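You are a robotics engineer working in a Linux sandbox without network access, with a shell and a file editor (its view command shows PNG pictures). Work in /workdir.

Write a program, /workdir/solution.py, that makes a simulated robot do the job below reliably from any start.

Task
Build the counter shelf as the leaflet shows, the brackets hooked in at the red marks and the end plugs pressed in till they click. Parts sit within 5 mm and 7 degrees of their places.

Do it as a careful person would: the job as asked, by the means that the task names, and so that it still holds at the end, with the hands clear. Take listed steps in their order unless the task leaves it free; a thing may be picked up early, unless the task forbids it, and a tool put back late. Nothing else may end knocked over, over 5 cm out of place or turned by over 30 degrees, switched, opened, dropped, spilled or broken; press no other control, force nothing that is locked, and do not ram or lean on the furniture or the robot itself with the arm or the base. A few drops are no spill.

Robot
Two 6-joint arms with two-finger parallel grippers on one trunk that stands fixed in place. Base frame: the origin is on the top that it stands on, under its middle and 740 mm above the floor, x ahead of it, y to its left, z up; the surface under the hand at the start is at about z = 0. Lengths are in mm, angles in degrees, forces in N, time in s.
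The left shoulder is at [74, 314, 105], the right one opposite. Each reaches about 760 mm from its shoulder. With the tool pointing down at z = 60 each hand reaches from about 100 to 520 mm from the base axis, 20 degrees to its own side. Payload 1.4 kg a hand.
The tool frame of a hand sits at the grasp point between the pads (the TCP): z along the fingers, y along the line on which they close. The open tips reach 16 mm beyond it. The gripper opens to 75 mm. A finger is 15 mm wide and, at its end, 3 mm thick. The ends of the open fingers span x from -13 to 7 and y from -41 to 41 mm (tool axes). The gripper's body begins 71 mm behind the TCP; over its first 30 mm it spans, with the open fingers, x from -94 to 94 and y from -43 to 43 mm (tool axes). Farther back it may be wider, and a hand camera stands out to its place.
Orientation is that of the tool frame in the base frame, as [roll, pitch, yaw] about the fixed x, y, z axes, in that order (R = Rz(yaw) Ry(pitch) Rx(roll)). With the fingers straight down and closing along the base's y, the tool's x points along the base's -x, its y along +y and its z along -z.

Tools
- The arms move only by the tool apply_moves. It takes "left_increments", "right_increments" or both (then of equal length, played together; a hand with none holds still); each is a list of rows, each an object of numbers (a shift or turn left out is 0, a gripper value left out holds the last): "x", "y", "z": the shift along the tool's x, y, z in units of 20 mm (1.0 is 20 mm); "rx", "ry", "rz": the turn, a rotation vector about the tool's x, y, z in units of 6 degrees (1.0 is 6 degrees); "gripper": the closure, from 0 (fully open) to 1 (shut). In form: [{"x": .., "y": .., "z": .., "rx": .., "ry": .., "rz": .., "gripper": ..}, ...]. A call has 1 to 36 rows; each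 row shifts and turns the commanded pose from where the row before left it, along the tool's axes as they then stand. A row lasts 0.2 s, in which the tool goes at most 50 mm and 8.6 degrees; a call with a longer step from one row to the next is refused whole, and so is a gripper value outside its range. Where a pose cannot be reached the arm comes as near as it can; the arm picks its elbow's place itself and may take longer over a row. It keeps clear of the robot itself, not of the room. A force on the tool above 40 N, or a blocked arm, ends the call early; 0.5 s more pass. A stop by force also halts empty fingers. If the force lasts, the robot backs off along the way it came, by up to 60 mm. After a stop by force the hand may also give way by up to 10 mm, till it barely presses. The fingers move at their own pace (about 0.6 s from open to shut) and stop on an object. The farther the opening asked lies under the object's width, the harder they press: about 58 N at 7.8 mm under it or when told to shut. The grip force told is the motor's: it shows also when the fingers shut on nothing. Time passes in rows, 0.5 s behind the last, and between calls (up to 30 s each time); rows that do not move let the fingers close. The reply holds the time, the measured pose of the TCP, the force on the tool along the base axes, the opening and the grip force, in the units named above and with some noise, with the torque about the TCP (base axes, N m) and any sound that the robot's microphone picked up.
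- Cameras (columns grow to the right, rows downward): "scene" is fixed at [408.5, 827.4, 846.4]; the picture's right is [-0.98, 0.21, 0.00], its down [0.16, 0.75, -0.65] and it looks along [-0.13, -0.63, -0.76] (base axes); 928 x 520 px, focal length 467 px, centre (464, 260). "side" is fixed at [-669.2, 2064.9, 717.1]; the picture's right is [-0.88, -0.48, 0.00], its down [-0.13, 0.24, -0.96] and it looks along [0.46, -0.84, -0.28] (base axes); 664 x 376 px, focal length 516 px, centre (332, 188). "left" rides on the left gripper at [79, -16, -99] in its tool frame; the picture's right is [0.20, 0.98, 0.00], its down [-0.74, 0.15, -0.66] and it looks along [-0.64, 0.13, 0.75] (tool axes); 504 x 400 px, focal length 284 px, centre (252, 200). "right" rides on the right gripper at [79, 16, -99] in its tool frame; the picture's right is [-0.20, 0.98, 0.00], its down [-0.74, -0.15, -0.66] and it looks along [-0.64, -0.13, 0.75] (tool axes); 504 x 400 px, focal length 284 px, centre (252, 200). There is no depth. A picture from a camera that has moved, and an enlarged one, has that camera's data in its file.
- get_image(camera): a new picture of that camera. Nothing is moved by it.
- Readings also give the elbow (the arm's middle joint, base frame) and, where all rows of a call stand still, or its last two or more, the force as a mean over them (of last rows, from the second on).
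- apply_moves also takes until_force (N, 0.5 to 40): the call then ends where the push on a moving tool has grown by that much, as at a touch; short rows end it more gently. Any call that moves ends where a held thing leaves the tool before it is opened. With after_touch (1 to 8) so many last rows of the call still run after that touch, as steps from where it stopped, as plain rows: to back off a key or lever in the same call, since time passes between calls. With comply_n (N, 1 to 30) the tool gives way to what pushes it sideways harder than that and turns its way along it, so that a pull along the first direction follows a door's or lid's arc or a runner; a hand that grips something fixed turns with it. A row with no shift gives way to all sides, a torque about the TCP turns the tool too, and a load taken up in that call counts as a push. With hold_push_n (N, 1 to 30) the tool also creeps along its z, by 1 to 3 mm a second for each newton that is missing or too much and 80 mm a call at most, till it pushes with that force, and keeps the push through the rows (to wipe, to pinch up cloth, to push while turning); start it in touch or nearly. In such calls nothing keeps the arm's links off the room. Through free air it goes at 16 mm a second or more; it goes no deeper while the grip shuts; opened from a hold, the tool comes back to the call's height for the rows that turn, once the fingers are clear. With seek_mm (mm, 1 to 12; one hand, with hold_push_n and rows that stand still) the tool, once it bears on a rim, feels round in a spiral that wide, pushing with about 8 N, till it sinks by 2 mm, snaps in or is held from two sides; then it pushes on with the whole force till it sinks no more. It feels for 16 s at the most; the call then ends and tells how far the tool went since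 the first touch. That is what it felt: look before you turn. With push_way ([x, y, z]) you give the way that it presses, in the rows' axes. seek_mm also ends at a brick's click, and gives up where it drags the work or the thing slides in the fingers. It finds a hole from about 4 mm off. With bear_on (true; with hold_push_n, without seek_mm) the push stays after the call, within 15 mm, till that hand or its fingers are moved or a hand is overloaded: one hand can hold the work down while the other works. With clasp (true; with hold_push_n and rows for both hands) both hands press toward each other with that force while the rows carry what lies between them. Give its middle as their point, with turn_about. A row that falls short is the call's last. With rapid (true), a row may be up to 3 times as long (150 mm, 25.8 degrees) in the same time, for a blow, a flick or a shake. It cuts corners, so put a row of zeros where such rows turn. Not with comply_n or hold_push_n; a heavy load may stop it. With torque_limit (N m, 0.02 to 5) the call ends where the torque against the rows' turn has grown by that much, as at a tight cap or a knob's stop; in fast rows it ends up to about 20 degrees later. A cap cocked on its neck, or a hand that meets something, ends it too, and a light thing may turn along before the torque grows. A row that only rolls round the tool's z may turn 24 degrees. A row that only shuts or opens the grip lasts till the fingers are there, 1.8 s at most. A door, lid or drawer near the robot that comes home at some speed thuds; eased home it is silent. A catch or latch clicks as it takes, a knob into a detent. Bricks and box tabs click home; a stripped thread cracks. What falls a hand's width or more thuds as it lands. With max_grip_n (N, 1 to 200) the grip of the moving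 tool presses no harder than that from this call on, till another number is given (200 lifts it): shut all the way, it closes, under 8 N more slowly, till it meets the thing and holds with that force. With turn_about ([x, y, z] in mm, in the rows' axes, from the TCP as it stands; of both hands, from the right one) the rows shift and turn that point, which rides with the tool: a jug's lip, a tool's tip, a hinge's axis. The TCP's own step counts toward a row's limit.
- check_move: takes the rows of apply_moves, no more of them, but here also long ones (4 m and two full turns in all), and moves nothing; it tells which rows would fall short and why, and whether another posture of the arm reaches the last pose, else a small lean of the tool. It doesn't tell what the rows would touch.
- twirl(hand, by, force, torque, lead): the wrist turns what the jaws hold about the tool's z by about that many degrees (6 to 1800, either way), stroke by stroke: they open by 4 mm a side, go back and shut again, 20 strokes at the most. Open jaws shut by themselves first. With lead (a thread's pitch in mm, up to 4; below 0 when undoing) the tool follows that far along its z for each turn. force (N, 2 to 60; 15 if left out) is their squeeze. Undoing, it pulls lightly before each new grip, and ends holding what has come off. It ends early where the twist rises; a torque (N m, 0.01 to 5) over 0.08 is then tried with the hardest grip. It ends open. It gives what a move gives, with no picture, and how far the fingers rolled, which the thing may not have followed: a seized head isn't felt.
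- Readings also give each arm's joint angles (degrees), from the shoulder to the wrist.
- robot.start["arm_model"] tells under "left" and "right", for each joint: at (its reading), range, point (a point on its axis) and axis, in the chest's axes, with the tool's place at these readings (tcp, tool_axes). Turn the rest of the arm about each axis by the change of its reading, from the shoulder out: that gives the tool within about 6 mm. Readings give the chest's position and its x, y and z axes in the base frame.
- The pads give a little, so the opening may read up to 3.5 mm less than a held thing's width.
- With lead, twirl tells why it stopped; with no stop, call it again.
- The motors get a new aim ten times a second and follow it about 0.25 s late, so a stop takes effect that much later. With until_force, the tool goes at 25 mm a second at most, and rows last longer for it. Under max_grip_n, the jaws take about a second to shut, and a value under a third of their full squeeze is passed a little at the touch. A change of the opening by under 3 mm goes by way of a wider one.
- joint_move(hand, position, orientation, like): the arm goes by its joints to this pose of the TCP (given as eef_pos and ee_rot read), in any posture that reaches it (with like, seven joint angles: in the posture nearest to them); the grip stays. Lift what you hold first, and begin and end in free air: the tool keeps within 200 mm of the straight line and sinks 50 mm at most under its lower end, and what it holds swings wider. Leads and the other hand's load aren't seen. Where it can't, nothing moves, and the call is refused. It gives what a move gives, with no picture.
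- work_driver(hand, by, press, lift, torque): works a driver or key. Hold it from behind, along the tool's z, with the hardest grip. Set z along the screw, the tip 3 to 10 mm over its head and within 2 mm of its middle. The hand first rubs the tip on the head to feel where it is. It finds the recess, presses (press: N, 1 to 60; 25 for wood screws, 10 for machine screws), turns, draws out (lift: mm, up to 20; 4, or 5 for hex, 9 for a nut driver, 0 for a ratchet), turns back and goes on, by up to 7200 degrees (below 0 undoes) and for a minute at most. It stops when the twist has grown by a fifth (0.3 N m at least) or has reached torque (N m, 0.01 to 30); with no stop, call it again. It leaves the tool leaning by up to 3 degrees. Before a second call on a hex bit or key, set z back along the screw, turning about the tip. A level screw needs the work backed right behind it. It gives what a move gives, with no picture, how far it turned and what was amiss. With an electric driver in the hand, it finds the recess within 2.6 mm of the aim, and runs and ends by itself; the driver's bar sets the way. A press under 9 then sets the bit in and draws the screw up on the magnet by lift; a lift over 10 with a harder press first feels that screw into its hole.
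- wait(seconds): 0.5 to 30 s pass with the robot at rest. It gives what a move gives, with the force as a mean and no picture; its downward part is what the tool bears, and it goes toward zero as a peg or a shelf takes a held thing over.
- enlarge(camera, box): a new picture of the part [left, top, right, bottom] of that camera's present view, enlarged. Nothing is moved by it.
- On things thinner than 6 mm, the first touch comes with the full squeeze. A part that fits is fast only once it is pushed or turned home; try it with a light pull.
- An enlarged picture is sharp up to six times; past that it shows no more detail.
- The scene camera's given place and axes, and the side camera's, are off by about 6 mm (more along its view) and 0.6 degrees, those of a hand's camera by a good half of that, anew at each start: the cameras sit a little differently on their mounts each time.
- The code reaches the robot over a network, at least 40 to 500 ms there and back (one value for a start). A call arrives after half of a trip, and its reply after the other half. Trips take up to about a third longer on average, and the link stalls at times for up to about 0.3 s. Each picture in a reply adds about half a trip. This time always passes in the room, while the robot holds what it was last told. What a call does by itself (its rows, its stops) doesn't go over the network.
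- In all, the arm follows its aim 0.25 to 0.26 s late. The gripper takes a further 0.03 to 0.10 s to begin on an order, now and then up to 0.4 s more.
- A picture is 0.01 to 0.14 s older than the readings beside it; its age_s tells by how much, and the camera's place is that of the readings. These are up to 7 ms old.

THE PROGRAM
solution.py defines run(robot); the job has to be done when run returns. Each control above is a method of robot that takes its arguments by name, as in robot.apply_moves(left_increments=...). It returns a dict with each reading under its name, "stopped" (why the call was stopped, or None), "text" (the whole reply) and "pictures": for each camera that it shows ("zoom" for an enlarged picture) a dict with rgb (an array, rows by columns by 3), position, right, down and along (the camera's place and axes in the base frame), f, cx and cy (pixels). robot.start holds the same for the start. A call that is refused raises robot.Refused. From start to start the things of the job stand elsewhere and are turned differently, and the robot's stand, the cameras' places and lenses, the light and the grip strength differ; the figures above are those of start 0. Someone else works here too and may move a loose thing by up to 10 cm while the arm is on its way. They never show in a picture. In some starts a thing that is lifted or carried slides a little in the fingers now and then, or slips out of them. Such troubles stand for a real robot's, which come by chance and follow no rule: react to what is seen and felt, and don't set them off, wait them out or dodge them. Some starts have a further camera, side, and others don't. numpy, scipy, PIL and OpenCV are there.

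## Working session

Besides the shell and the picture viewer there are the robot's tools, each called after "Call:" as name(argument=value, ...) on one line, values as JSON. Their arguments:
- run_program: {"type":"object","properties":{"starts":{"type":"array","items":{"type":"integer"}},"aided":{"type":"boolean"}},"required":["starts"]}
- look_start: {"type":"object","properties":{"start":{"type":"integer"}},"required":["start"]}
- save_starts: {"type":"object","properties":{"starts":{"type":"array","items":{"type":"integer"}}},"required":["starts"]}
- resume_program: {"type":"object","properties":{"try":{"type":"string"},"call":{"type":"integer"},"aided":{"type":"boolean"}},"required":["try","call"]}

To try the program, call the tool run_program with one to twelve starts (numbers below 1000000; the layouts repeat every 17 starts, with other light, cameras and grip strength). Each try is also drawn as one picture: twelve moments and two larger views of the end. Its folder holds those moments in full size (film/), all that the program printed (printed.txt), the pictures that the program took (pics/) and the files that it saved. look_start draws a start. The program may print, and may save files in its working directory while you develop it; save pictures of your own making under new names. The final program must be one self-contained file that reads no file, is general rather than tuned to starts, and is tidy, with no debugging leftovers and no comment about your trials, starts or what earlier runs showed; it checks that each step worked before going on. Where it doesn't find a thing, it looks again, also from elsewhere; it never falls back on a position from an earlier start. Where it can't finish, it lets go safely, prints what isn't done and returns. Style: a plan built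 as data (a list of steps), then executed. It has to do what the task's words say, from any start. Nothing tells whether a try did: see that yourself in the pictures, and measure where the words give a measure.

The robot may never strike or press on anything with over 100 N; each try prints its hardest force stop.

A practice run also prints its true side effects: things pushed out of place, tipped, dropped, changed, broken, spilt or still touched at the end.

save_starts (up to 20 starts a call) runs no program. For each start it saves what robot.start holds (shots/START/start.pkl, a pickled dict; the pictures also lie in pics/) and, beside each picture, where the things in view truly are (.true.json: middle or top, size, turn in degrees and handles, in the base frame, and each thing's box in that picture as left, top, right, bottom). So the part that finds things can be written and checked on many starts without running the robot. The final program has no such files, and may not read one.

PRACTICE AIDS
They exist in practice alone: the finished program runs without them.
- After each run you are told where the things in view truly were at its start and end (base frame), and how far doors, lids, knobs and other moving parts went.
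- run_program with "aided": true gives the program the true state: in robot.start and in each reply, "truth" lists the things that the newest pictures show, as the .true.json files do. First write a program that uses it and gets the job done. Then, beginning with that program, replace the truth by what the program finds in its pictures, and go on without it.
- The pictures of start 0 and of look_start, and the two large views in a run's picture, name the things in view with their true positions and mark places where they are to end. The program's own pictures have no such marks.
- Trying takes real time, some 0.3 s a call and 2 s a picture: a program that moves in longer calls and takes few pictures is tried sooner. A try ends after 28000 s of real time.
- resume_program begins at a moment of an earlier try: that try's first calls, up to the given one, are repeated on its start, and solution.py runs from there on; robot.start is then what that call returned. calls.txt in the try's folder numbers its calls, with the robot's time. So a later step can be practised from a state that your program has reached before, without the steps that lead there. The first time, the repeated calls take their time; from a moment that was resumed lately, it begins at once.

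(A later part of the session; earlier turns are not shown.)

```bash
cd /workdir && cat src/e_arm.py src/f_motion.py
```

```text
# ---------------------------------------------------------------------------
# The arms: kinematics and bulk
# ---------------------------------------------------------------------------

LOW = np.array([-145, -80, 24, -87, -87, -117.0])
HIGH = np.array([145, 110, 168, 87, 87, 117.0])
JOINT_AXES = (2, 1, 1, 1, 2, 0)
LINKS = [None, shift(20), shift(z=264) @ turn(y=-90), shift(245, 0, 60), shift(74), np.eye(4)]
TOOL = turn(y=90) @ shift(44, 0, 166.3)
GROUP = 10


def link_frames(side, q):
    """The frames of the six links and of the tool (postures x 7 x 4 x 4)."""
    q = np.radians(np.reshape(q, (-1, 6)))
    frames, T = np.empty((len(q), 7, 4, 4)), shift(60, 300 * side, 105.1)
    for k, axis in enumerate(JOINT_AXES):
        R, i, j = np.tile(np.eye(4), (len(q), 1, 1)), (axis + 1) % 3, (axis + 2) % 3
        R[:, i, i] = R[:, j, j] = np.cos(q[:, k])
        R[:, j, i], R[:, i, j] = np.sin(q[:, k]), -np.sin(q[:, k])
        frames[:, k] = T = (T @ LINKS[k] if k else T) @ R
    frames[:, 6] = T @ TOOL
    return frames


def tool_pose(side, q):
    return link_frames(side, q)[:, 6].reshape(*np.shape(q)[:-1], 4, 4)


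def joints(side, T):
    """The joint angles for tool poses; NaN where a pose is out of reach."""
    x, y, z = (T[..., :3, k] for k in range(3))
    wrist = T[..., :3, 3] - 166.3 * z - 44 * x - (60, 300 * side, 105.1)
    base = np.arctan2(wrist[..., 1], wrist[..., 0])
    out = np.stack([np.cos(base), np.sin(base), 0 * base], -1)
    left = np.cross((0, 0, 1), out)
    yaw = np.arcsin(np.clip((z * left).sum(-1), -1, 1))
    pitch = np.arctan2(-z[..., 2], (z * out).sum(-1))
    roll = np.arctan2((x * left).sum(-1), (y * left).sum(-1))
    radius = np.hypot(wrist[..., 0], wrist[..., 1])
    u, w = radius - 20 - 74 * np.cos(pitch), wrist[..., 2] + 74 * np.sin(pitch)
    forearm = np.hypot(245, 60)
    cosine = (u * u + w * w - 264 ** 2 - forearm ** 2) / (2 * 264 * forearm)
    bend = np.arccos(np.where((abs(cosine) < 1) & (radius > 90), cosine, np.nan))
    shoulder = np.arctan2(u, w) - np.arctan2(forearm * np.sin(bend), 264 + forearm * np.cos(bend))
    elbow = bend + np.arctan2(60, 245)
    return wrap(np.degrees(np.stack([base, shoulder, elbow, pitch + np.pi / 2 - shoulder - elbow, yaw, roll], -1)))


def leeway(q):
    """How far the joints are from their nearest limit."""
    return np.nan_to_num(np.minimum(q - LOW, HIGH - q).min(-1), nan=-99)


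def jacobian(side, q):
    """The tool's shift (mm) and turn (degrees) for a degree of each joint."""
    frames = link_frames(side, q)[0]
    axes = np.array([frames[k, :3, axis] for k, axis in enumerate(JOINT_AXES)])
    return np.vstack([np.radians(np.cross(axes, frames[6, :3, 3] - frames[:6, :3, 3])).T, axes.T])


def rods(side):
    """The arm's bulk: (link, one end, other end, radius); link 6 is the tool."""
    return [(0, (0, 0, -70), (10, 0, 0), 46), (1, (0, 0, 0), (0, 0, 264), 44), (2, (0, 0, 0), (55, 0, 55), 50),
            (2, (45, 0, 58), (245, 0, 60), 38), (3, (0, 0, 0), (70, 0, 35), 38), (4, (0, 0, 0), (30, 0, 0), 33),
            (6, (-44, 0, -115), (-44, 0, -165), 31), (6, (-82, 0, -90), (-82, 0, -100), 15),
            (6, (-5, -8 * side, -121), (70, -18 * side, -121), 11), (6, (85, -18 * side, -107), (89, -18 * side, -111), 18)]


def rod_piece(a, b, radius):
    a, b = np.array(a, float), np.array(b, float)
    T = frame(a, b - a, (0.01, 1, 0.02))
    ends = (-0.8 * radius, norm(b - a) + 0.8 * radius)
    return apply(T, np.vstack([ring(0, 0, z, 1.04 * radius) for z in ends])), GREY, 0


def finger_shape(s):
    """The finger on the side s of the tool's y; its pad lies at y = 0."""
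    levels = [((-6, 7), (0, 3 * s), 16), ((-29, 7), (0, 6 * s), -12), ((-48, 7), (0, 14 * s), -32),
              ((-66, 7), (0, 19 * s), -43), ((-94, 7), (0, 22 * s), -49), ((-94, 7), (0, 24 * s), -68)]
    return Shape([(layers(a, b), GREY, 0) for a, b in zip(levels, levels[1:])])


FINGERS = {s: finger_shape(s) for s in (-1, 1)}
PALM = Shape([(box((-95, 9), 43, (-90, -68)), GREY, 0)])


def thinned(points, spacing):
    """Some of the points, about this far apart; the first ones are preferred."""
    kept, distance = [], np.full(len(points), np.inf)
    while distance.max() > 0.7 * spacing:
        kept.append(points[distance.argmax()])
        distance = np.minimum(distance, norm(points - kept[-1]))
    return np.array(kept)


def grouped(balls):
    """Balls (x, y, z, radius) in groups of near neighbours (groups x GROUP x 4)."""
    if len(balls) <= GROUP:
        return balls[None, np.arange(GROUP) % len(balls)]
    balls = balls[np.argsort(balls[:, np.ptp(balls[:, :3], axis=0).argmax()])]
    half = GROUP * int(np.ceil(len(balls) / GROUP / 2))
    return np.vstack([grouped(balls[:half]), grouped(balls[half:])])


@functools.cache
def shell(shape):
    """Groups of points all over a shape."""
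    points = thinned(np.vstack([shape.corners, shape.point, shape.skin]), np.clip(shape.radius / 6, 6, 18))
    return grouped(np.column_stack([points, np.zeros(len(points))]))


def moved(T, balls):
    """Balls under poses (poses x ... x 4)."""
    T = np.reshape(T, (-1, 4, 4))
    centres = (balls[..., :3].reshape(-1, 3) @ T[:, :3, :3].transpose(0, 2, 1) + T[:, None, :3, 3])
    centres = centres.reshape(len(T), *balls.shape[:-1], 3)
    return np.concatenate([centres, np.broadcast_to(balls[..., 3:], (*centres.shape[:-1], 1))], -1)


def clearance(groups, frames, blockers, enough=25.0):
    """For each pose, how far groups of balls that ride on it stay from the solids, up to enough."""
    planes, bounds = blockers
    frames = np.reshape(frames, (-1, 4, 4))
    result = np.full(len(frames), enough)
    centres = (groups[..., :3].min(1) + groups[..., :3].max(1)) / 2
    radii = (norm(groups[..., :3] - centres[:, None]) + groups[..., 3]).max(1)
    middle = centres.mean(0)
    reach = (norm(centres - middle) + radii).max() + enough
    places = frames[:, :3, :3] @ middle + frames[:, :3, 3]
    which, piece = np.nonzero((places @ planes[:, :, :3].transpose(1, 2, 0) + planes[:, :, 3].T[:, None]).max(0) < reach)
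    local = (planes[piece] @ frames[which]).transpose(1, 0, 2).astype(np.float32)
    pair, group = np.nonzero((local[..., :3] @ centres.T.astype(np.float32) + local[..., 3:]).max(0) < radii + enough)
    near, balls = local.transpose(1, 0, 2)[pair], groups[group].astype(np.float32)
    distance = (near[..., :3] @ balls[..., :3].transpose(0, 2, 1) + near[..., 3:]).max(1) - balls[..., 3]
    np.minimum.at(result, which[pair], distance.min(1, initial=enough))
    return result


class Failed(Exception):
    """A step didn't work."""


class Arm:
    """One arm: where it is, where it may go, and the calls that move it."""

    def __init__(self, world, name, side):
        self.world, self.name, self.side = world, name, side
        self.hand = Body(name + " hand", PALM)
        self.fingers = [Body("finger", FINGERS[s], parent=self.hand) for s in (-1, 1)]
        self.links = [Body("link", Shape([rod_piece(*r[1:]) for r in rods(side) if r[0] == k])) for k in range(5)]
        self.wrist = Body("link", Shape([rod_piece(*r[1:]) for r in rods(side) if r[0] == 6]), parent=self.hand)
        self.balls = {}
        for link, a, b, radius in rods(side)[1:]:
            centres = np.linspace(a, b, 2 + int(norm(np.subtract(a, b)) / (0.8 * radius)))
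            self.balls.setdefault(link, []).extend([*c, radius] for c in centres)
        self.balls = {link: grouped(np.array(balls, float)) for link, balls in self.balls.items()}
        self.held, self.offset = None, np.zeros(6)
        start = world.robot.start
        self.read(start)
        self.command = self.reading
        self.camera = Body("camera", None, inv(self.reading) @ camera_pose(start["pictures"][name]), self.hand)

    def read(self, reply):
        roll, pitch, yaw = reply[self.name + "_ee_rot"]
        self.reading = shift(*reply[self.name + "_eef_pos"]) @ turn(roll, pitch, yaw)
        told, exact = reply[self.name + "_joint angles"], joints(self.side, self.reading)
        told = np.array([-self.side * told[0], told[1], told[3], told[4], self.side * (told[5] - 90), -self.side * told[6]])
        self.motors = exact if abs(exact - told).max() < 0.3 else told
        self.gap, self.force = reply[self.name + "_finger_gap"], np.array(reply[self.name + "_ft_force"])
        frames = link_frames(self.side, self.q)[0]
        for link, T in zip(self.links, frames):
            link.local = T
        self.hand.local = frames[6]
        for finger, s in zip(self.fingers, (-1, 1)):
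            finger.local = shift(y=s * self.gap / 2)

    @property
    def q(self):
        return self.motors + self.offset

    @property
    def bodies(self):
        return [self.hand, self.wrist, *self.fingers, *self.links]

    def hand_balls(self, gap):
        fingers = [moved(shift(y=s * gap / 2), shell(FINGERS[s]))[0] for s in (-1, 1)]
        return np.vstack([self.balls[6], shell(PALM), *fingers])

    def room(self, q, blockers, gap=None, load=None):
        """How far the arm, with a load (groups of balls in the tool frame), stays from the solids and from itself."""
        frames = link_frames(self.side, q)
        hand = self.hand_balls(self.gap if gap is None else gap)
        hand = hand if load is None else np.vstack([hand, load])
        rooms = [clearance(hand, frames[:, 6], blockers)]
        rooms += [clearance(self.balls[k], frames[:, k], blockers) for k in range(1, 5)]
        rooms += [clearance(balls, np.linalg.solve(frames[:, k], frames[:, 6]), (self.links[k].shape.planes, None)) + 8
                  for k, balls in enumerate((hand, hand, load)) if balls is not None]
        return np.min(rooms, 0)

    def load(self):
        return moved(self.held.local, shell(self.held.shape))[0] if self.held else None

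    def sweep(self, a, b):
        """About how far (mm) the fastest point of the arm goes between postures."""
        return norm((b - a) * (8, 8, 6, 4.5, 3.5, 3.5 if self.held else 2))

    def route(self, goal, margin=14):
        """Postures from the present one to the goal, joined by free straight stretches."""
        blockers, load, start = self.world.blockers(self), self.load(), self.q
        ends = self.room([start, goal], blockers, load=load)

        def free(a, b):
            q = np.linspace(a, b, 2 + int(self.sweep(a, b) / 12))[1:]
            need = np.minimum(margin, np.minimum(ends[0] + 0.1 * self.sweep(q, start), ends[1] + 0.1 * self.sweep(q, goal)) - 1.5)
            near_base = np.isnan(joints(self.side, tool_pose(self.side, q))[:, 1])
            return q[:np.append((self.room(q, blockers, load=load) < need) | near_base, True).argmax()], len(q)

        def joined(a, b):
            q, count = free(a, b)
            return len(q) == count

        if joined(start, goal):
            return [start, goal]
        trees = [[[start]], [[goal]]]
        for attempt in range(500):
            target = start + RANDOM.random() * (goal - start) + (0, -15, -10, 0, 0, 0)
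            target = np.clip(target + RANDOM.standard_normal(6) * (15 + attempt / 10), LOW + 4, HIGH - 4)
            found = []
            for tree in (trees if attempt % 2 else trees[::-1]):
                branch = tree[self.sweep(np.array([b[-1] for b in tree]), target).argmin()]
                q, count = free(branch[-1], target)
                if not len(q):
                    break
                tree += [branch + [p] for p in q[::-1][::10]][::-1]
                found.append(len(q) == count)
                target = q[-1]
            if found[1:] == [True]:
                break
        else:
            raise Failed(f"no free way for the {self.name} arm")
        path = trees[0][-1] + trees[1][-1][-2::-1]
        for _ in range(14):
            i, j = sorted(RANDOM.integers(len(path) - 1, size=2))
            a, b = (path[k] + RANDOM.random() * (path[k + 1] - path[k]) for k in (i, j))
            if i < j and joined(a, b):
                path = path[:i + 1] + [a, b] + path[j + 1:]
        return path

    def paced(self, path, mm=40.0, degrees=8.0):
        """One posture for each row along a path, easing in and out."""
        q = np.vstack([np.linspace(a, b, 2 + int(self.sweep(a, b) / 6)) for a, b in zip(path, path[1:])])
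        T = tool_pose(self.side, q)
        turned = norm(rotvec(T[1:, :3, :3] @ T[:-1, :3, :3].transpose(0, 2, 1)))
        steps = np.max([norm(np.diff(T[:, :3, 3], axis=0)) / mm, turned / degrees, abs(np.diff(q, axis=0)).max(1) / 11], 0)
        done = np.r_[0, np.cumsum(steps + 1e-9)]
        pace = np.ones(max(1, int(np.ceil(done[-1] + 0.8))))
        pace[[0, -1]] = 0.6
        return np.column_stack([np.interp(np.cumsum(pace) / pace.sum() * done[-1], done, column) for column in q.T])

    def rows(self, postures, grip=None):
        """The rows that command these motor angles, one after the other."""
        rows = []
        for T in tool_pose(self.side, np.clip(postures, LOW - 0.8, HIGH + 0.8)):
            step, self.command = inv(self.command) @ T, T
            rows.append(dict(zip(("x", "y", "z", "rx", "ry", "rz"), np.r_[step[:3, 3] / 20, rotvec(step) / 6].tolist())))
            if grip is not None:
                rows[-1]["gripper"] = grip
        return rows

    def play(self, postures, grip=None, **options):
        for k in range(0, len(postures), 36):
            reply = self.world.call("apply_moves", **{self.name + "_increments": self.rows(postures[k:k + 36], grip)}, **options)
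            if reply["stopped"]:
                self.command = self.reading
                raise Failed(reply["stopped"])

    def go(self, goal):
        path = [q - self.offset for q in self.route(goal)]
        path[0] = joints(self.side, self.command)
        self.play(self.paced(path))
```

```bash
cd /workdir && cat dev/lib.py dev/world0.py dev/fake.py dev/cal.py dev/reg.py tab.py solution.py
```

```text
import glob,json,sys,time,pickle,os
for _f in sorted(glob.glob('/workdir/src/[a-y]_*.py')): exec(compile(open(_f).read(),_f,'exec'))
np.set_printoptions(precision=2,suppress=True,linewidth=170)
def load(f):
    p=json.load(open(f[:-4]+'.json'));p={k:np.array(v) for k,v in p.items()};p['rgb']=cv2.imread(f)[:,:,::-1].copy();return p
def draw(view,outlines,s=1,gam=0.7):
    im=(255*(view.rgb/255)**gam).astype(np.uint8)
    if s!=1: im=cv2.resize(im,None,fx=s,fy=s,interpolation=cv2.INTER_CUBIC)
    for o in outlines:
        if o.view is not view or not len(o.point): continue
        px=o.lines()[1];sure=o.match(0)[3] if o.found is not None else np.zeros(len(px))
        for p,k in zip(px,sure):
            cv2.circle(im,tuple(np.round(((p+.5)*s-.5)*16).astype(int).tolist()),16,(0,255,255) if k>.5 else (255,0,255),-1,cv2.LINE_AA,4)
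    return im
def sheet(ims,cols=2,out='/workdir/v/m.png',scale=1):
    w=max(i.shape[1] for i in ims);h=max(i.shape[0] for i in ims)
    ims=[np.pad(i,((0,h-i.shape[0]),(0,w-i.shape[1]),(0,0))) for i in ims]
    while len(ims)%cols: ims.append(ims[0]*0)
    M=np.vstack([np.hstack(ims[i:i+cols]) for i in range(0,len(ims),cols)])
    if scale!=1: M=cv2.resize(M,None,fx=scale,fy=scale,interpolation=cv2.INTER_AREA)
    cv2.imwrite(out,M[:,:,::-1])
def wire(im,p,shape,T,col=(255,255,0),s=1,C=None):
    C=camera_pose(p) if C is None else C
    P=apply(inv(C)@T,shape.point);ok=P[:,2]>20;uv=(P[ok,:2]/P[ok,2:]*p['f']+[p['cx'],p['cy']])*s-.5
    uv=uv.round().astype(int);uv=uv[(uv>=0).all(1)&(uv[:,0]<im.shape[1])&(uv[:,1]<im.shape[0])];im[uv[:,1],uv[:,0]]=col
def qread(r,h):
    a=r[h+'_joint angles']; s=1 if h=='left' else -1
    return np.array([-s*a[0],a[1],a[3],a[4],s*(a[5]-90),-s*a[6]])
def bright(rgb,s=1,gam=.7):
    im=(255*(np.asarray(rgb)/255)**gam).astype(np.uint8)
    return cv2.resize(im,None,fx=s,fy=s,interpolation=cv2.INTER_CUBIC) if s!=1 else im
def truth_bodies(truth):
    out=[]
    for t in truth:
        k=t['name'].split()[-1]
        if k=='tray': k='left tray' if t['centre'][1]>0 else 'right tray'
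        if k not in SHAPES: continue
        R=turn(z=t['yaw']);tilt=t['tilt']
        if k=='upright': R=R@turn(x=-90)
        elif k=='board': R=R@turn(x=-90)
        elif k=='rail' and tilt>45: R=R@turn(x=90)
        elif k=='bracket' and tilt>45: R=turn(z=t['yaw']-90+27.2)@turn(y=90)
        elif k=='bracket': R=R@turn(x=tilt)
        b=Body(k,SHAPES[k],shift(*t['centre'])@R@shift(*-SHAPES[k].centre));b.odd=(k=='bracket' and 0<tilt) or (k=='rail' and tilt>45)
        out.append(b)
    return out
class World:
    def __init__(s,robot):
        s.robot=robot;s.arms=[];s.arms=[Arm(s,'left',1),Arm(s,'right',-1)];s.things=[]
        P=[(box((-80,640),900,(-40,0)),WOOD,0),(box((625,700),900,(0,900)),GREY,0),(np.vstack([ring(0,0,z,54) for z in (0,75)]),GREY,0),rod_piece((0,0,80),(-130,0,500),32)]
        s.room=Body('room',Shape(P))
    def call(s,name,**k):
        r=getattr(s.robot,name)(**k);s.reply=r
        if 'left_eef_pos' in r:
            for a in s.arms: a.read(r)
        return r
    def blockers(s,arm,without=()):
        return solids([s.room]+[b for b in s.things if b not in without and b is not arm.held]+[b for a in s.arms if a is not arm for b in a.bodies])
import numpy as np,pickle,os,sys
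sys.path.insert(0,'/workdir/dev');import kin
from scipy.spatial.transform import Rotation as Ro
class Fake:
    class Refused(Exception): pass
    def __init__(s,n):
        s.start=pickle.load(open(f'/workdir/shots/{n}/start.pkl','rb'));s.T={h:kin.reading(s.start,h) for h in kin.SIDE};s.t=0;s.gap={h:75. for h in kin.SIDE}
    def reply(s,**k):
        r=dict(s.start,stopped=None,text='',clock=s.t)
        for h,T in s.T.items():
            r[h+'_eef_pos']=T[:3,3].tolist();r[h+'_ee_rot']=Ro.from_matrix(T[:3,:3]).as_euler('xyz',degrees=True).tolist();r[h+'_joint angles']=kin.qlike(h,kin.ik(h,T));r[h+'_finger_gap']=s.gap[h]
        r.update(k);return r
    def apply_moves(s,**k):
        n=0
        for h in s.T:
            for row in k.get(h+'_increments',[]):
                p=np.array([row[c] for c in 'xyz'])*20;v=np.array([row['r'+c] for c in 'xyz'])*6;m=3 if k.get('rapid') else 1
                assert np.linalg.norm(p)<50*m and np.linalg.norm(v)<8.6*m,(p,v)
                s.T[h]=s.T[h]@kin.pose(kin.rot(v),p)
                if 'gripper' in row: s.gap[h]=75*(1-row['gripper'])
            n=max(n,len(k.get(h+'_increments',[])))
        assert 0<n<=36
        s.t+=.2*n+.7;return s.reply()
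    def joint_move(s,**k): return s.reply()
    def get_image(s,camera): s.t+=.5;return s.reply()
    def enlarge(s,camera,box): s.t+=.5;return dict(pictures={'zoom':s.start['pictures'][camera]},stopped=None)
if __name__=='__main__':
    n=int(sys.argv[1]);os.makedirs(f'/tmp/start{n}',exist_ok=True);os.chdir(f'/tmp/start{n}')
    g={};exec(open('/workdir/solution.py').read(),g);R=Fake(n);g['run'](R);print('time',R.t)
exec(open('/workdir/dev/lib.py').read())
def pic(e): return {**e['pic'],'rgb':cv2.imdecode(e['pic']['rgb'],1)}
def analyse(n):
    log=pickle.load(open(f'/workdir/runs/015_start{n}/log.pkl','rb'))
    B=truth_bodies(json.load(open(f'/workdir/shots/truth{n}.json')))
    out=[];ims=[]
    for e in log:
        if e['cam']=='scene' or e['zoom']: continue
        k=0 if e['cam']=='left' else 1;p=pic(e)
        hand=Body('hand',PALM,e['reading'][k]);cam=Body('cam',None,inv(hand.pose)@camera_pose(p),hand)
        F=[Body('f',FINGERS[s],shift(y=s*e['gap'][k]/2),hand) for s in (-1,1)]
        v=View(p,cam);sc=B+F+[hand];bl=solids(sc)
        vis=[b for b in B if not b.odd and b.name in('upright','bracket','plinth','rail','board','plug') and len(Outline(v,b,bl).point)>20]
        if not vis: continue
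        fit=Fit({hand:(5,2.5),**{b:(.3,.15) for b in vis}},{hand:hand.pose[:3,3]});S=[b.local.copy() for b in vis]
        q=fit.add(v,vis,sc,least=.3,tries=12000,count=4)
        out.append(dict(k=k,tag=e['tag'],q=e['motors'][k],cmd=joints(1-2*k,e['cmd'][k]),reading=e['reading'][k],hand=hand.pose,cam=cam.local,sup=q,cov=fit.cov[:6,:6],w=sum(o.weight.sum() for o in fit.outlines)))
        ims.append(draw(v,fit.outlines))
        for b,s in zip(vis,S): b.local=s
    pickle.dump((out,ims),open(f'/tmp/cal{n}.pkl','wb'));return out,ims
if __name__=='__main__':
    for n in sys.argv[1:]:
        t=time.time();out,ims=analyse(int(n));print(n,len(out),time.time()-t,np.array([o['sup'] for o in out]))
exec(open('/workdir/dev/lib.py').read())
def gravity(side,q):
    F=link_frames(side,q)[0];ms=[(1,(0,0,132),1.4),(2,(120,0,55),1.0),(3,(45,0,20),.45),(4,(10,0,0),.4),(6,(-35,0,-110),.75)]
    t=np.zeros(6)
    for k,ax in enumerate(JOINT_AXES):
        for l,c,m in ms:
            if l>=k: t[k]+=np.cross(apply(F[l],c)-F[k,:3,3],(0,0,-9.81*m))@F[k,:3,ax]/1000
    return t
def twistcols(T,p):
    R=T[:3,:3];M=np.zeros((6,6));M[:3,:3]=R;M[3:,3:]=R;M[:3,3:]=np.radians(np.cross(R.T,p-T[:3,3])).T;return M
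def feats(o,which):
    s=1-2*o['k'];J=jacobian(s,o['q']);T=o['reading'];p=T[:3,3];g=gravity(s,o['q']);F=link_frames(s,o['q'])[0]
    D=dict(off=(J,2),tool=(twistcols(T,p),np.repeat([5,1.5],3)),base=(twistcols(shift(60,300*s,105),p),np.repeat([5,1],3)),flex=(J*g,.5),
      lag=(J*np.clip((o['q']-o['cmd'])/[.4,1,1,1,1,1],-1,1),.5),gsign=(J*np.tanh(g/.1),.5),scale=(J*(o['q']-[0,0,100,50,0,0])/60,1),
      sin=(J*np.sin(np.radians(o['q'])),1),cos=(J*np.cos(np.radians(o['q'])),1),sin2=(J*np.sin(np.radians(2*o['q'])),1),cos2=(J*np.cos(np.radians(2*o['q'])),1),
      links=(np.hstack([twistcols(F[k],p) for k in (1,2,3,4)]),np.tile(np.repeat([2,.5],3),4)))
    return np.hstack([D[w][0] for w in which]),np.concatenate([np.broadcast_to(D[w][1],D[w][0].shape[1]) for w in which]).astype(float)
sets=[]
for n in (7,2,14,16):
    out=pickle.load(open(f'/tmp/cal{n}.pkl','rb'))[0]
    for k in (0,1): sets.append([o for o in out if o['k']==k and o['sup']>.6])
def fit(which,show=False):
    res=[];X=[]
    for S in sets:
        A=[feats(o,which) for o in S];sp=A[0][1];A=np.array([a[0] for a in A]);y=np.array([difference(o['reading'],o['hand']) for o in S])
        C=[o['cov']+np.diag([.5]*3+[.1]*3)**2 for o in S];w=np.ones(len(S))
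        for it in range(5):
            Wm=np.array([np.linalg.inv(c)*k for c,k in zip(C,w)]);H=np.einsum('nia,nij,njb->ab',A,Wm,A)+np.diag(sp**-2);x=np.linalg.solve(H,np.einsum('nia,nij,nj->a',A,Wm,y))
            r=y-A@x;chi=np.array([a@np.linalg.solve(c,a) for a,c in zip(r,C)]);w=1/(1+chi/(3*np.median(chi)))
        res.append(r);X.append(x)
    r=np.vstack(res);print(which,'res',1.48*np.median(abs(r),0))
    if show:
        X=np.array(X);i=0
        for w in which:
            m=feats(sets[0][0],[w])[0].shape[1];print(w,'mean',X[:,i:i+m].mean(0),'sd',X[:,i:i+m].std(0));i+=m
    return X
if __name__=='__main__':
    print(np.vstack([[difference(o['reading'],o['hand']) for o in S] for S in sets]).std(0))
    for w in (['off'],['off','tool'],['off','tool','base'],['off','tool','flex'],['off','tool','flex','lag'],['off','tool','flex','gsign'],['off','tool','flex','scale'],['off','tool','flex','base'],['off','tool','flex','links'],['off','tool','flex','sin','cos'],['off','tool','flex','sin2','cos2']): fit(w)
    fit(['off','tool','base','flex','lag','gsign','scale','sin','cos'],True)
import json,glob,pickle,sys
for s in sorted(int(d.split('/')[1]) for d in glob.glob('shots/[0-9]*')):
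    if len(sys.argv)>1 and str(s) not in sys.argv[1:]: continue
    try: st=pickle.load(open(f'shots/{s}/start.pkl','rb'))
    except Exception as e: continue
    th={}
    for f in glob.glob(f'shots/{s}/pics/*.true.json'):
        for t in json.load(open(f))['things']:
            th[(t['name'],tuple(t.get('centre',[0])))]=t
    p=st['pictures']['scene']
    print('==',s,list(st['pictures']),p['position'],p['along'],p['f'],p['rgb'].shape,st['left_eef_pos'],st['right_eef_pos'])
    for k in sorted(th):
        t=th[k]
        print('   ',t['name'],t.get('centre'),t.get('size'),t.get('yaw'),t.get('tilt'),t.get('foot_top_z'))
exec(open('/workdir/dev/lib.py').read());exec(open('/workdir/dev/world0.py').read())
FR=np.array([.45,1.15,1.05,1.15,1.1,.95])
def run(robot):
    start=int(os.getcwd().split('start')[-1])
    W=World(robot);W.things=truth_bodies(json.load(open(f'/workdir/shots/truth{start%17}.json')))
    rnd=np.random.default_rng(1);log=[]
    S={7:(2.2,1,8,1,(1,1,1,1,1,1)),24:(2.2,1,8,1,(1,1,-1,-1,1,1)),41:(3,1,10,1,(1,1,-1,1,1,1)),58:(1.7,.8,6,2,(1,1,-1,1,1,1)),75:(1.7,1,6,1,(1,1,-1,1,1,1)),92:(2.2,1.3,6,1,(1,1,-1,1,1,1))}[start]
    for a in W.arms:
        T=a.hand.pose.copy();T[2,3]=165;a.play(a.paced([a.q,joints(a.side,T)]))
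        a.go(np.array([a.side*30,-35,90,60,0,0]))
        W.call('joint_move',hand=a.name,position=a.command[:3,3].tolist(),orientation=Rotation.from_matrix(a.command[:3,:3]).as_euler('xyz',degrees=True).tolist())
    def both(qs,**k): W.call('apply_moves',**{a.name+'_increments':a.rows(q*[a.side,1,1,1,a.side,a.side]) for a,q in zip(W.arms,qs)},**k)
    def now(a): return a.motors*[a.side,1,1,1,a.side,a.side]
    prev=np.array([30,-35,90,60,0,0.])
    for n in range(16):
        while True:
            q=rnd.uniform([-30,-20,50,-50,-50,-100],[20,35,130,80,50,100]);T=tool_pose(1,q)
            if 200<T[2,3]<350 and T[0,3]<430 and T[1,3]>140 and not np.isnan(joints(1,T)[1]) and W.arms[0].room(np.linspace(prev,q,10),W.blockers(W.arms[0])).min()>20: break
        p=W.arms[0].paced([prev,q]);both([p,p]);prev=q
        c=[q.copy(),q.copy()];E=[[now(a)-q] for a in W.arms]
        for it in range(4):
            m=np.repeat(np.r_[np.linspace(S[0],S[1],S[2])*(-1)**np.arange(S[2])],S[3]);m=np.r_[m,0]
            both([x+m[:,None]*FR*S[4] for x in c],rapid=True)
            for k,a in enumerate(W.arms):
                e=now(a)-q;E[k].append(e)
                if it>0: c[k]-=e*.8
        log+=[(q,np.array(e)) for e in E]
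    pickle.dump(log,open('log.pkl','wb'))
```

```bash
cd /workdir && cat dev/pfit.py dev/parts0.py dev/params.json; python3 tab.py 0; ls runs runs/015_start7 | head -60
```

```text
exec(open('/workdir/dev/lib.py').read());exec(open('/workdir/dev/parts0.py').read())
import inspect
from scipy.spatial import cKDTree
FN={f.__name__:f for f in (upright,bracket,plinth,board,rail,plug,tray)}
PF='/workdir/dev/params.json'
PAR={k:{n:p.default for n,p in inspect.signature(f).parameters.items() if n!='s'} for k,f in FN.items()}
if os.path.exists(PF):
    for k,v in json.load(open(PF)).items(): PAR[k].update({a:b for a,b in v.items() if a in PAR[k]})
def mk(k,par,**kw):
    P,M=FN[k](**par,**kw);return Shape(P,[(o,np.array(n,float),c) for o,n,c in M])
def shapes():
    S={k:mk(k,PAR[k]) for k in FN if k!='tray'};S['trayR']=mk('tray',PAR['tray']);S['trayL']=mk('tray',PAR['tray'],s=-1);return S
def bodies(truth,S):
    out=[]
    for t in truth:
        k=t['name'].split()[-1]
        if k=='tray': k='trayL' if t['centre'][1]>0 else 'trayR'
        if k not in S: continue
        R=turn(z=t['yaw']);tilt=t['tilt']
        if k=='upright': R=R@turn(x=-90)
        elif k=='board': R=R@turn(x=-90)
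        elif k=='rail' and tilt>45: R=R@turn(x=90)
        elif k=='bracket' and tilt>45: R=turn(z=t['yaw']-90+27.2)@turn(y=90)
        elif k=='bracket': R=R@turn(x=tilt)
        b=Body(k,S[k],shift(*t['centre'])@R@shift(*-S[k].centre));b.odd=(k=='bracket' and 0<tilt<45) or (k=='rail' and tilt>45)
        out.append(b)
    return out
def derivs(k,S,names):
    base=S[k];kk='tray' if k.startswith('tray') else k;kw={'s':-1} if k=='trayL' else {}
    D=np.zeros((len(base.point),3,len(names)))
    for j,n in enumerate(names):
        p=dict(PAR[kk]);p[n]+=0.01;sh=mk(kk,p,**kw)
        d,i=cKDTree(np.c_[sh.point,abs(sh.way)*3,sh.n1+sh.n2]).query(np.c_[base.point,abs(base.way)*3,base.n1+base.n2])
        dv=sh.point[i]-base.point;dv-=base.way*(dv*base.way).sum(1)[:,None]
        dv-=(sh.bevel[i]-base.bevel)[:,None]*(base.n1+base.n2)*0.3
        dv[norm(dv)>0.08]=0
        D[:,:,j]=dv/0.01
    return D
def pfit(sets,S,fixed,iters=3,slack=(1.5,.5,0)):
    """sets: list of (fit, views, B)"""
    for it in range(iters):
        names={k:[n for n in PAR[k] if n not in fixed.get(k,())] for k in FN}
        off={};n=0
        for k in FN: off[k]=n;n+=len(names[k])
        D={k:derivs(k,S,names['tray' if k.startswith('tray') else k]) for k in S}
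        H=np.eye(n)/1.5**2;g=np.zeros(n)
        for fit,views,B in sets:
            for b in B: b.shape=S[b.name]
            bl=solids(B);O=[]
            for v in views:
                for b in B:
                    if b.odd: continue
                    o=Outline(v,b,bl,600)
                    if len(o.point)>5: o.collect(8);O.append(o)
            fit.outlines=[];fit.solve(O,(slack[it],slack[it]));fit.O=O
            m=len(fit.state);I=np.zeros((m+n,m+n));I[:m,:m]=np.diag(fit.spread**-2.);p=np.zeros(m+n);p[:m]=-fit.state/fit.spread**2
            for o in O:
                pts,nor,offs,sure,spread=o.match(slack[it]);kk='tray' if o.body.name.startswith('tray') else o.body.name
                A=np.zeros((len(pts),m+n));A[:,:m]=np.einsum('ij,ijk->ik',nor,fit.pixel_motion(pts,o.body,o.view))
                C=o.view.camera.pose;pc=apply(inv(C),pts);J=C[:3,:3].T@o.body.pose[:3,:3]@D[o.body.name][o.index];dep=pc[:,2][:,None,None]
                A[:,m+off[kk]:m+off[kk]+len(names[kk])]=np.einsum('ij,ijk->ik',nor,o.view.f/dep*(J[:,:2]-pc[:,:2,None]/dep*J[:,2:]))
                W=A.T*(sure*o.weight/spread**2);I+=W@A;p+=W@offs
            K=np.linalg.solve(I[:m,:m],I[:m,m:]);H+=I[m:,m:]-I[m:,:m]@K;g+=p[m:]-K.T@p[:m]
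        C=np.linalg.inv(H);x=C@g
        for k in FN:
            for j,nm in enumerate(names[k]): PAR[k][nm]+=x[off[k]+j]
        S.update(shapes())
    for k in FN: print(k,' '.join('%s=%.2f(%.2f)'%(nm,PAR[k][nm],C[off[k]+j,off[k]+j]**.5) for j,nm in enumerate(names[k])))
def scene_set(d,S,extra=()):
    B=bodies(json.load(open(d+'truth.json')),S);pics=[load(f) for f in sorted(glob.glob(d+'pics/*_zoom.png'))]
    cams=[];views=[]
    for p in pics:
        C=camera_pose(p);c=[c for c in cams if np.allclose(c.local,C,atol=1e-3)]
        if not c: c=[Body('cam',None,C)];cams+=c
        v=View(p,c[0]);v.colour=v.colour.astype(np.float16);views.append(v)
    fit=Fit({**{c:(6,.6) for c in cams},**{b:(.4,.3) for b in B}});good=[]
    for v in views:
        bl=solids(B);vis=[b for b in B if not b.odd and not b.name.startswith('tray') and len(Outline(v,b,bl).point)>20]
        q=fit.add(v,vis,B,least=0.45) if vis else 0
        v.distance=None
        if q: good.append(v)
    print(d,len(views),len(good),fit.state[:6*len(cams)])
    return fit,good,B
if __name__=='__main__':
    S=shapes()
    sets=[scene_set('/workdir/runs/%s/'%d,S) for d in ('005_start7','005_start3','006_start9')]
    pfit(sets,S,dict(upright=('L','rb','pitch'),bracket=('pitch',),plinth=('X','bev'),board=('X','bev'),rail=('X','bev'),plug=('bev',)),4,(2.5,1.5,.7,0))
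    json.dump(PAR,open(PF,'w'))
    ims=[draw(v,f.O) for f,V,B in sets for v in V];pickle.dump(ims,open('/tmp/ims.pkl','wb'));print(len(ims))
# parametric versions of the parts, for measuring
def upright(w=13,d=10,ch=4,cw=11.3,cd=8.3,s0=62,sl=18,pitch=32,si=3.3,so=7.7,ri=8.4,rb=10,wall=2.4,L=280):
    marks=[]
    for k in range(6):
        for s in (-1,1): marks.append((patch((s*si,s*so),(-d,-d),(s0+pitch*k,s0+pitch*k+sl)),(0,-1,0),None))
    for z in (s0,s0+4*pitch):
        for s in (-1,1):
            marks.append((patch((s*ri,s*w),(-d,-d),(z,z+pitch+sl)),(0,-1,0),RED))
            marks.append((patch((s*w,s*w),(-d,rb),(z,z+pitch+sl)),(s,0,0),RED))
    marks.append((patch(w-wall,d-wall,(L,L)),(0,0,1),None))
    return [(layers((cw,cd,0),(w,d,ch),(w,d,L)),GREY,0)],marks
def bracket(w=7,L=106.8,H=48,tip=14,flat=12,lip=6,lh=6,ht=2,hn=8,hg=3.4,hd=8.5,hb=14,hi=4,pitch=32):
    P=[(prism((-w,w),[(0,0),(0,-H),(-flat,-H),(-L,-tip),(-L,0)]),GREY,0),(box(w,(-L,lip-L),(0,lh)),GREY,0)]
    for z in (0,-pitch):
        for x in ((hi,w),(-w,-hi)):
            P.append((box(x,(0,hg),(z-hn,z-ht)),GREY,0))
            P.append((prism(x,[(hg,z-ht),(hd-1.5,z-ht),(hd,z-ht-1.5),(hd,z-hb+1.5),(hd-1.5,z-hb),(hg+1.5,z-hb),(hg,z-hb+1.5)]),GREY,0))
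    return P,[]
def plinth(X=170,Y=85,t=14,sx=120,sy=55,ow=17.5,od=14.5,iw=13.5,id=10.5,H=69,c=2,cz=2,bev=1):
    P=[(box(X,Y,(0,t)),WOOD,bev)];M=[]
    for s in (-1,1):
        o=np.array([s*sx,sy,0])
        P.append((layers((ow,od,t),(ow,od,H-cz),(ow-c,od-c,H))+o,GREY,0));M.append((patch(iw,id,(H,H))+o,(0,0,1),None))
    return P,M
def board(X=160,Y=48,t=10,cx=105,cw=4,y0=-28,y1=30,ch=6,cc=2,hx=90,hy=-38,hr=3.6,bev=0.5):
    P=[(box(X,Y,(0,t)),WOOD,bev)];M=[]
    for s in (-1,1):
        P.append((layers((cw,(y0,y1),0),(cw-cc,(y0+cc,y1-cc),-ch))+[s*cx,0,0],WOOD,0))
        M+=[(ring(s*hx,hy,t,hr),(0,0,1),None),(ring(s*hx,hy,0,hr),(0,0,-1),None)]
    return P,M
def rail(X=120,Y=6,H=19,px=90,pr=3.2,pl=9,pc=4.5,pt=1,bev=1):
    P=[(box(X,Y,(0,H)),GREEN,bev)]
    for s in (-1,1): P.append((np.vstack([ring(s*px,0,0,pr,6),ring(s*px,0,-pc,pr,6),ring(s*px,0,-pl,pt,6)]),GREEN,0))
    return P,[]
def plug(X=13,Y=10,H=13,sw=10,sd=7,L=11,c=1.5,cz=3,bev=1.5):
    return [(box(X,Y,(0,H)),GREY,bev),(layers((sw,sd,0),(sw,sd,cz-L),(sw-c,sd-c,-L)),GREY,0)],[]
def tray(s=1,X=110,Y=170,fl=8,rim=18,rt=4,bx=25,p0=-134,pl=12,pw=9,pz=41,f0=-52,flen=32,fi=8,fo=12,fz=30,rx=25,r0=-82,r1=122,ri=4,ro=8,rz=19,ux=78,u0=95,uw=5,ul=20,uz=18,b0=69,b1=73,b2=85,b3=89,bl=55,bz=38):
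    # x: s=+1 when the board is at +x
    P=[box(X,Y,(0,fl))]+[box(sorted((k*X,k*(X-rt))),Y,(fl,rim)) for k in (-1,1)]+[box(X-rt,sorted((k*Y,k*(Y-rt))),(fl,rim)) for k in (-1,1)]
    for d in (0,155):
        P.append(box((-bx-pw,-bx+pw),(p0+d,p0+pl+d),(fl,pz)))
        P+=[box((-bx+k*fi,-bx+k*fo),(f0+d,f0+flen+d),(fl,fz)) for k in (-1,1)]
    P+=[box((rx+k*ri,rx+k*ro),(r0,r1),(fl,rz)) for k in (-1,1)]
    P+=[box((-ux-ul,-ux+ul),(k*u0-uw,k*u0+uw),(fl,uz)) for k in (-1,1)]
    P+=[box((b0,b1),bl,(fl,bz)),box((b2,b3),bl,(fl,bz))]
    return [(p*[s,1,1],GREY,0.7) for p in P],[]
{"upright": {"w": 13.188655919248005, "d": 10.042185663160076, "ch": 3.0607214036464248, "cw": 11.514488440608663, "cd": 8.472572391530194, "s0": 62.120489931370855, "sl": 17.91155412001707, "pitch": 32, "si": 3.308732860760937, "so": 7.715339458520491, "ri": 8.08487207350282, "rb": 10, "wall": 2.4, "L": 280}, "bracket": {"w": 6.721067678395286, "L": 106.0533445094692, "H": 48.028050636563314, "tip": 13.844350906702173, "flat": 11.822878005208153, "lip": 5.88537662244604, "lh": 6.011778480467147, "ht": 2.005790077720385, "hn": 7.891106063105793, "hg": 3.776165243035854, "hd": 9.48988609636694, "hb": 13.787236332985454, "hi": 4.278041874518538, "pitch": 32}, "plinth": {"X": 170, "Y": 84.70666380565557, "t": 16.73085878126519, "sx": 120.23986407980603, "sy": 55.2312464576328, "ow": 18.56609626583311, "od": 15.35284511041398, "iw": 15.794174323061611, "id": 12.711210009717925, "H": 69.61313888231223, "c": 2.6495155841324247, "cz": 3.83863440941084, "bev": 1}, "board": {"X": 160, "Y": 48.1409002713275, "t": 9.271879387098155, "cx": 106.01405633047091, "cw": 3.245539274975146, "y0": -28.357693058350993, "y1": 30.577833635372965, "ch": 5.830330291840882, "cc": 1.9251366930336467, "hx": 92.14696806341037,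 "hy": -37.508466226546716, "hr": 3.4576241095597937, "bev": 0.5}, "rail": {"X": 120, "Y": 6.070542078516813, "H": 20.05683770019689, "px": 89.02490026616424, "pr": 4.209522502830211, "pl": 8.595957387185603, "pc": 3.125244204205125, "pt": 2.80459400320738, "bev": 1}, "plug": {"X": 12.849720720334002, "Y": 9.799452139753013, "H": 13.950228866539293, "sw": 10.032135788996476, "sd": 6.20132610430054, "L": 10.257348503723321, "c": 1.8925211580280914, "cz": 1.8762695918960395, "bev": 1.5}, "tray": {"X": 110.0, "Y": 170.0, "fl": 8.0, "rim": 18.0, "rt": 4.0, "bx": 25.0, "p0": -134.0, "pl": 12.0, "pw": 9.0, "pz": 41.0, "f0": -52.0, "flen": 32.0, "fi": 8.0, "fo": 12.0, "fz": 30.0, "rx": 25.0, "r0": -82.0, "r1": 122.0, "ri": 4.0, "ro": 8.0, "rz": 19.0, "ux": 78.0, "u0": 95.0, "uw": 5.0, "ul": 20.0, "uz": 18.0, "b0": 69.0, "b1": 73.0, "b2": 85.0, "b3": 89.0, "bl": 55.0, "bz": 38.0}}== 0 ['scene', 'right', 'left', 'side'] [408.5 827.4 846.4] [-0.1328 -0.6321 -0.7634] 466.8 (520, 928, 3) [222.2, 504.3, 119.5] [399.2, -292.8, 126.6]
    end plug [81.0, -97.0, 12.0] [26.0, 20.0, 24.0] 3.0 0 [0.0, 24.0]
    end plug [115.0, 515.0, 12.0] [26.0, 20.0, 24.0] -132.0 0 [0.0, 24.0]
    front rail [344.0, 556.0, 14.0] [240.0, 12.0, 28.0] -177.0 90 [8.0, 20.0]
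    front rail [399.0, -197.0, 24.0] [240.0, 12.0, 28.0] 1.0 0 [10.0, 38.0]
    hook bracket [310.0, -148.0, 35.0] [14.0, 115.0, 54.0] -89.0 0 [8.0, 62.0]
    hook bracket [313.0, 483.0, 35.0] [14.0, 115.0, 54.0] -90.0 0 [8.0, 62.0]
    hook bracket [465.0, -147.0, 35.0] [14.0, 115.0, 54.0] -89.0 0 [8.0, 62.0]
    hook bracket [468.0, 483.0, 35.0] [14.0, 115.0, 54.0] -90.0 0 [8.0, 62.0]
    shelf board [376.0, -254.0, 56.0] [320.0, 96.0, 16.0] 1.0 90 [8.0, 104.0]
    shelf board [381.0, 589.0, 56.0] [320.0, 96.0, 16.0] -180.0 90 [8.0, 104.0]
    shelf parts tray [379.0, -173.0, 21.0] [220.0, 340.0, 41.0] -89.0 0 [0.0, 41.0]
    shelf parts tray [381.0, 508.0, 21.0] [220.0, 340.0, 41.0] -90.0 0 [0.0, 41.0]
    shelf plinth [273.0, 176.0, 35.0] [340.0, 170.0, 69.0] -91.0 0 [0.0, 69.0]
    slotted upright [378.0, -95.0, 28.0] [26.0, 20.0, 280.0] -89.0 90 [18.0, 38.0]
    slotted upright [381.0, 430.0, 28.0] [26.0, 20.0, 280.0] -90.0 90 [18.0, 38.0]
    teal t-shirt [161.0, -569.0, 44.0] None None None None
runs:
002_start1
003_start3
004_start3
005_start3
005_start7
006_start9
007_start16
008_start16
009_start16
010_start4
011_start4
012_start16
013_start16
014_start1
015_start14
015_start16
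015_start2
015_start7
016_start24
016_start41
016_start58
016_start7
016_start75
016_start92

runs/015_start7:
calls.txt
film
film.png
log.pkl
pics
printed.txt
solution.py
```

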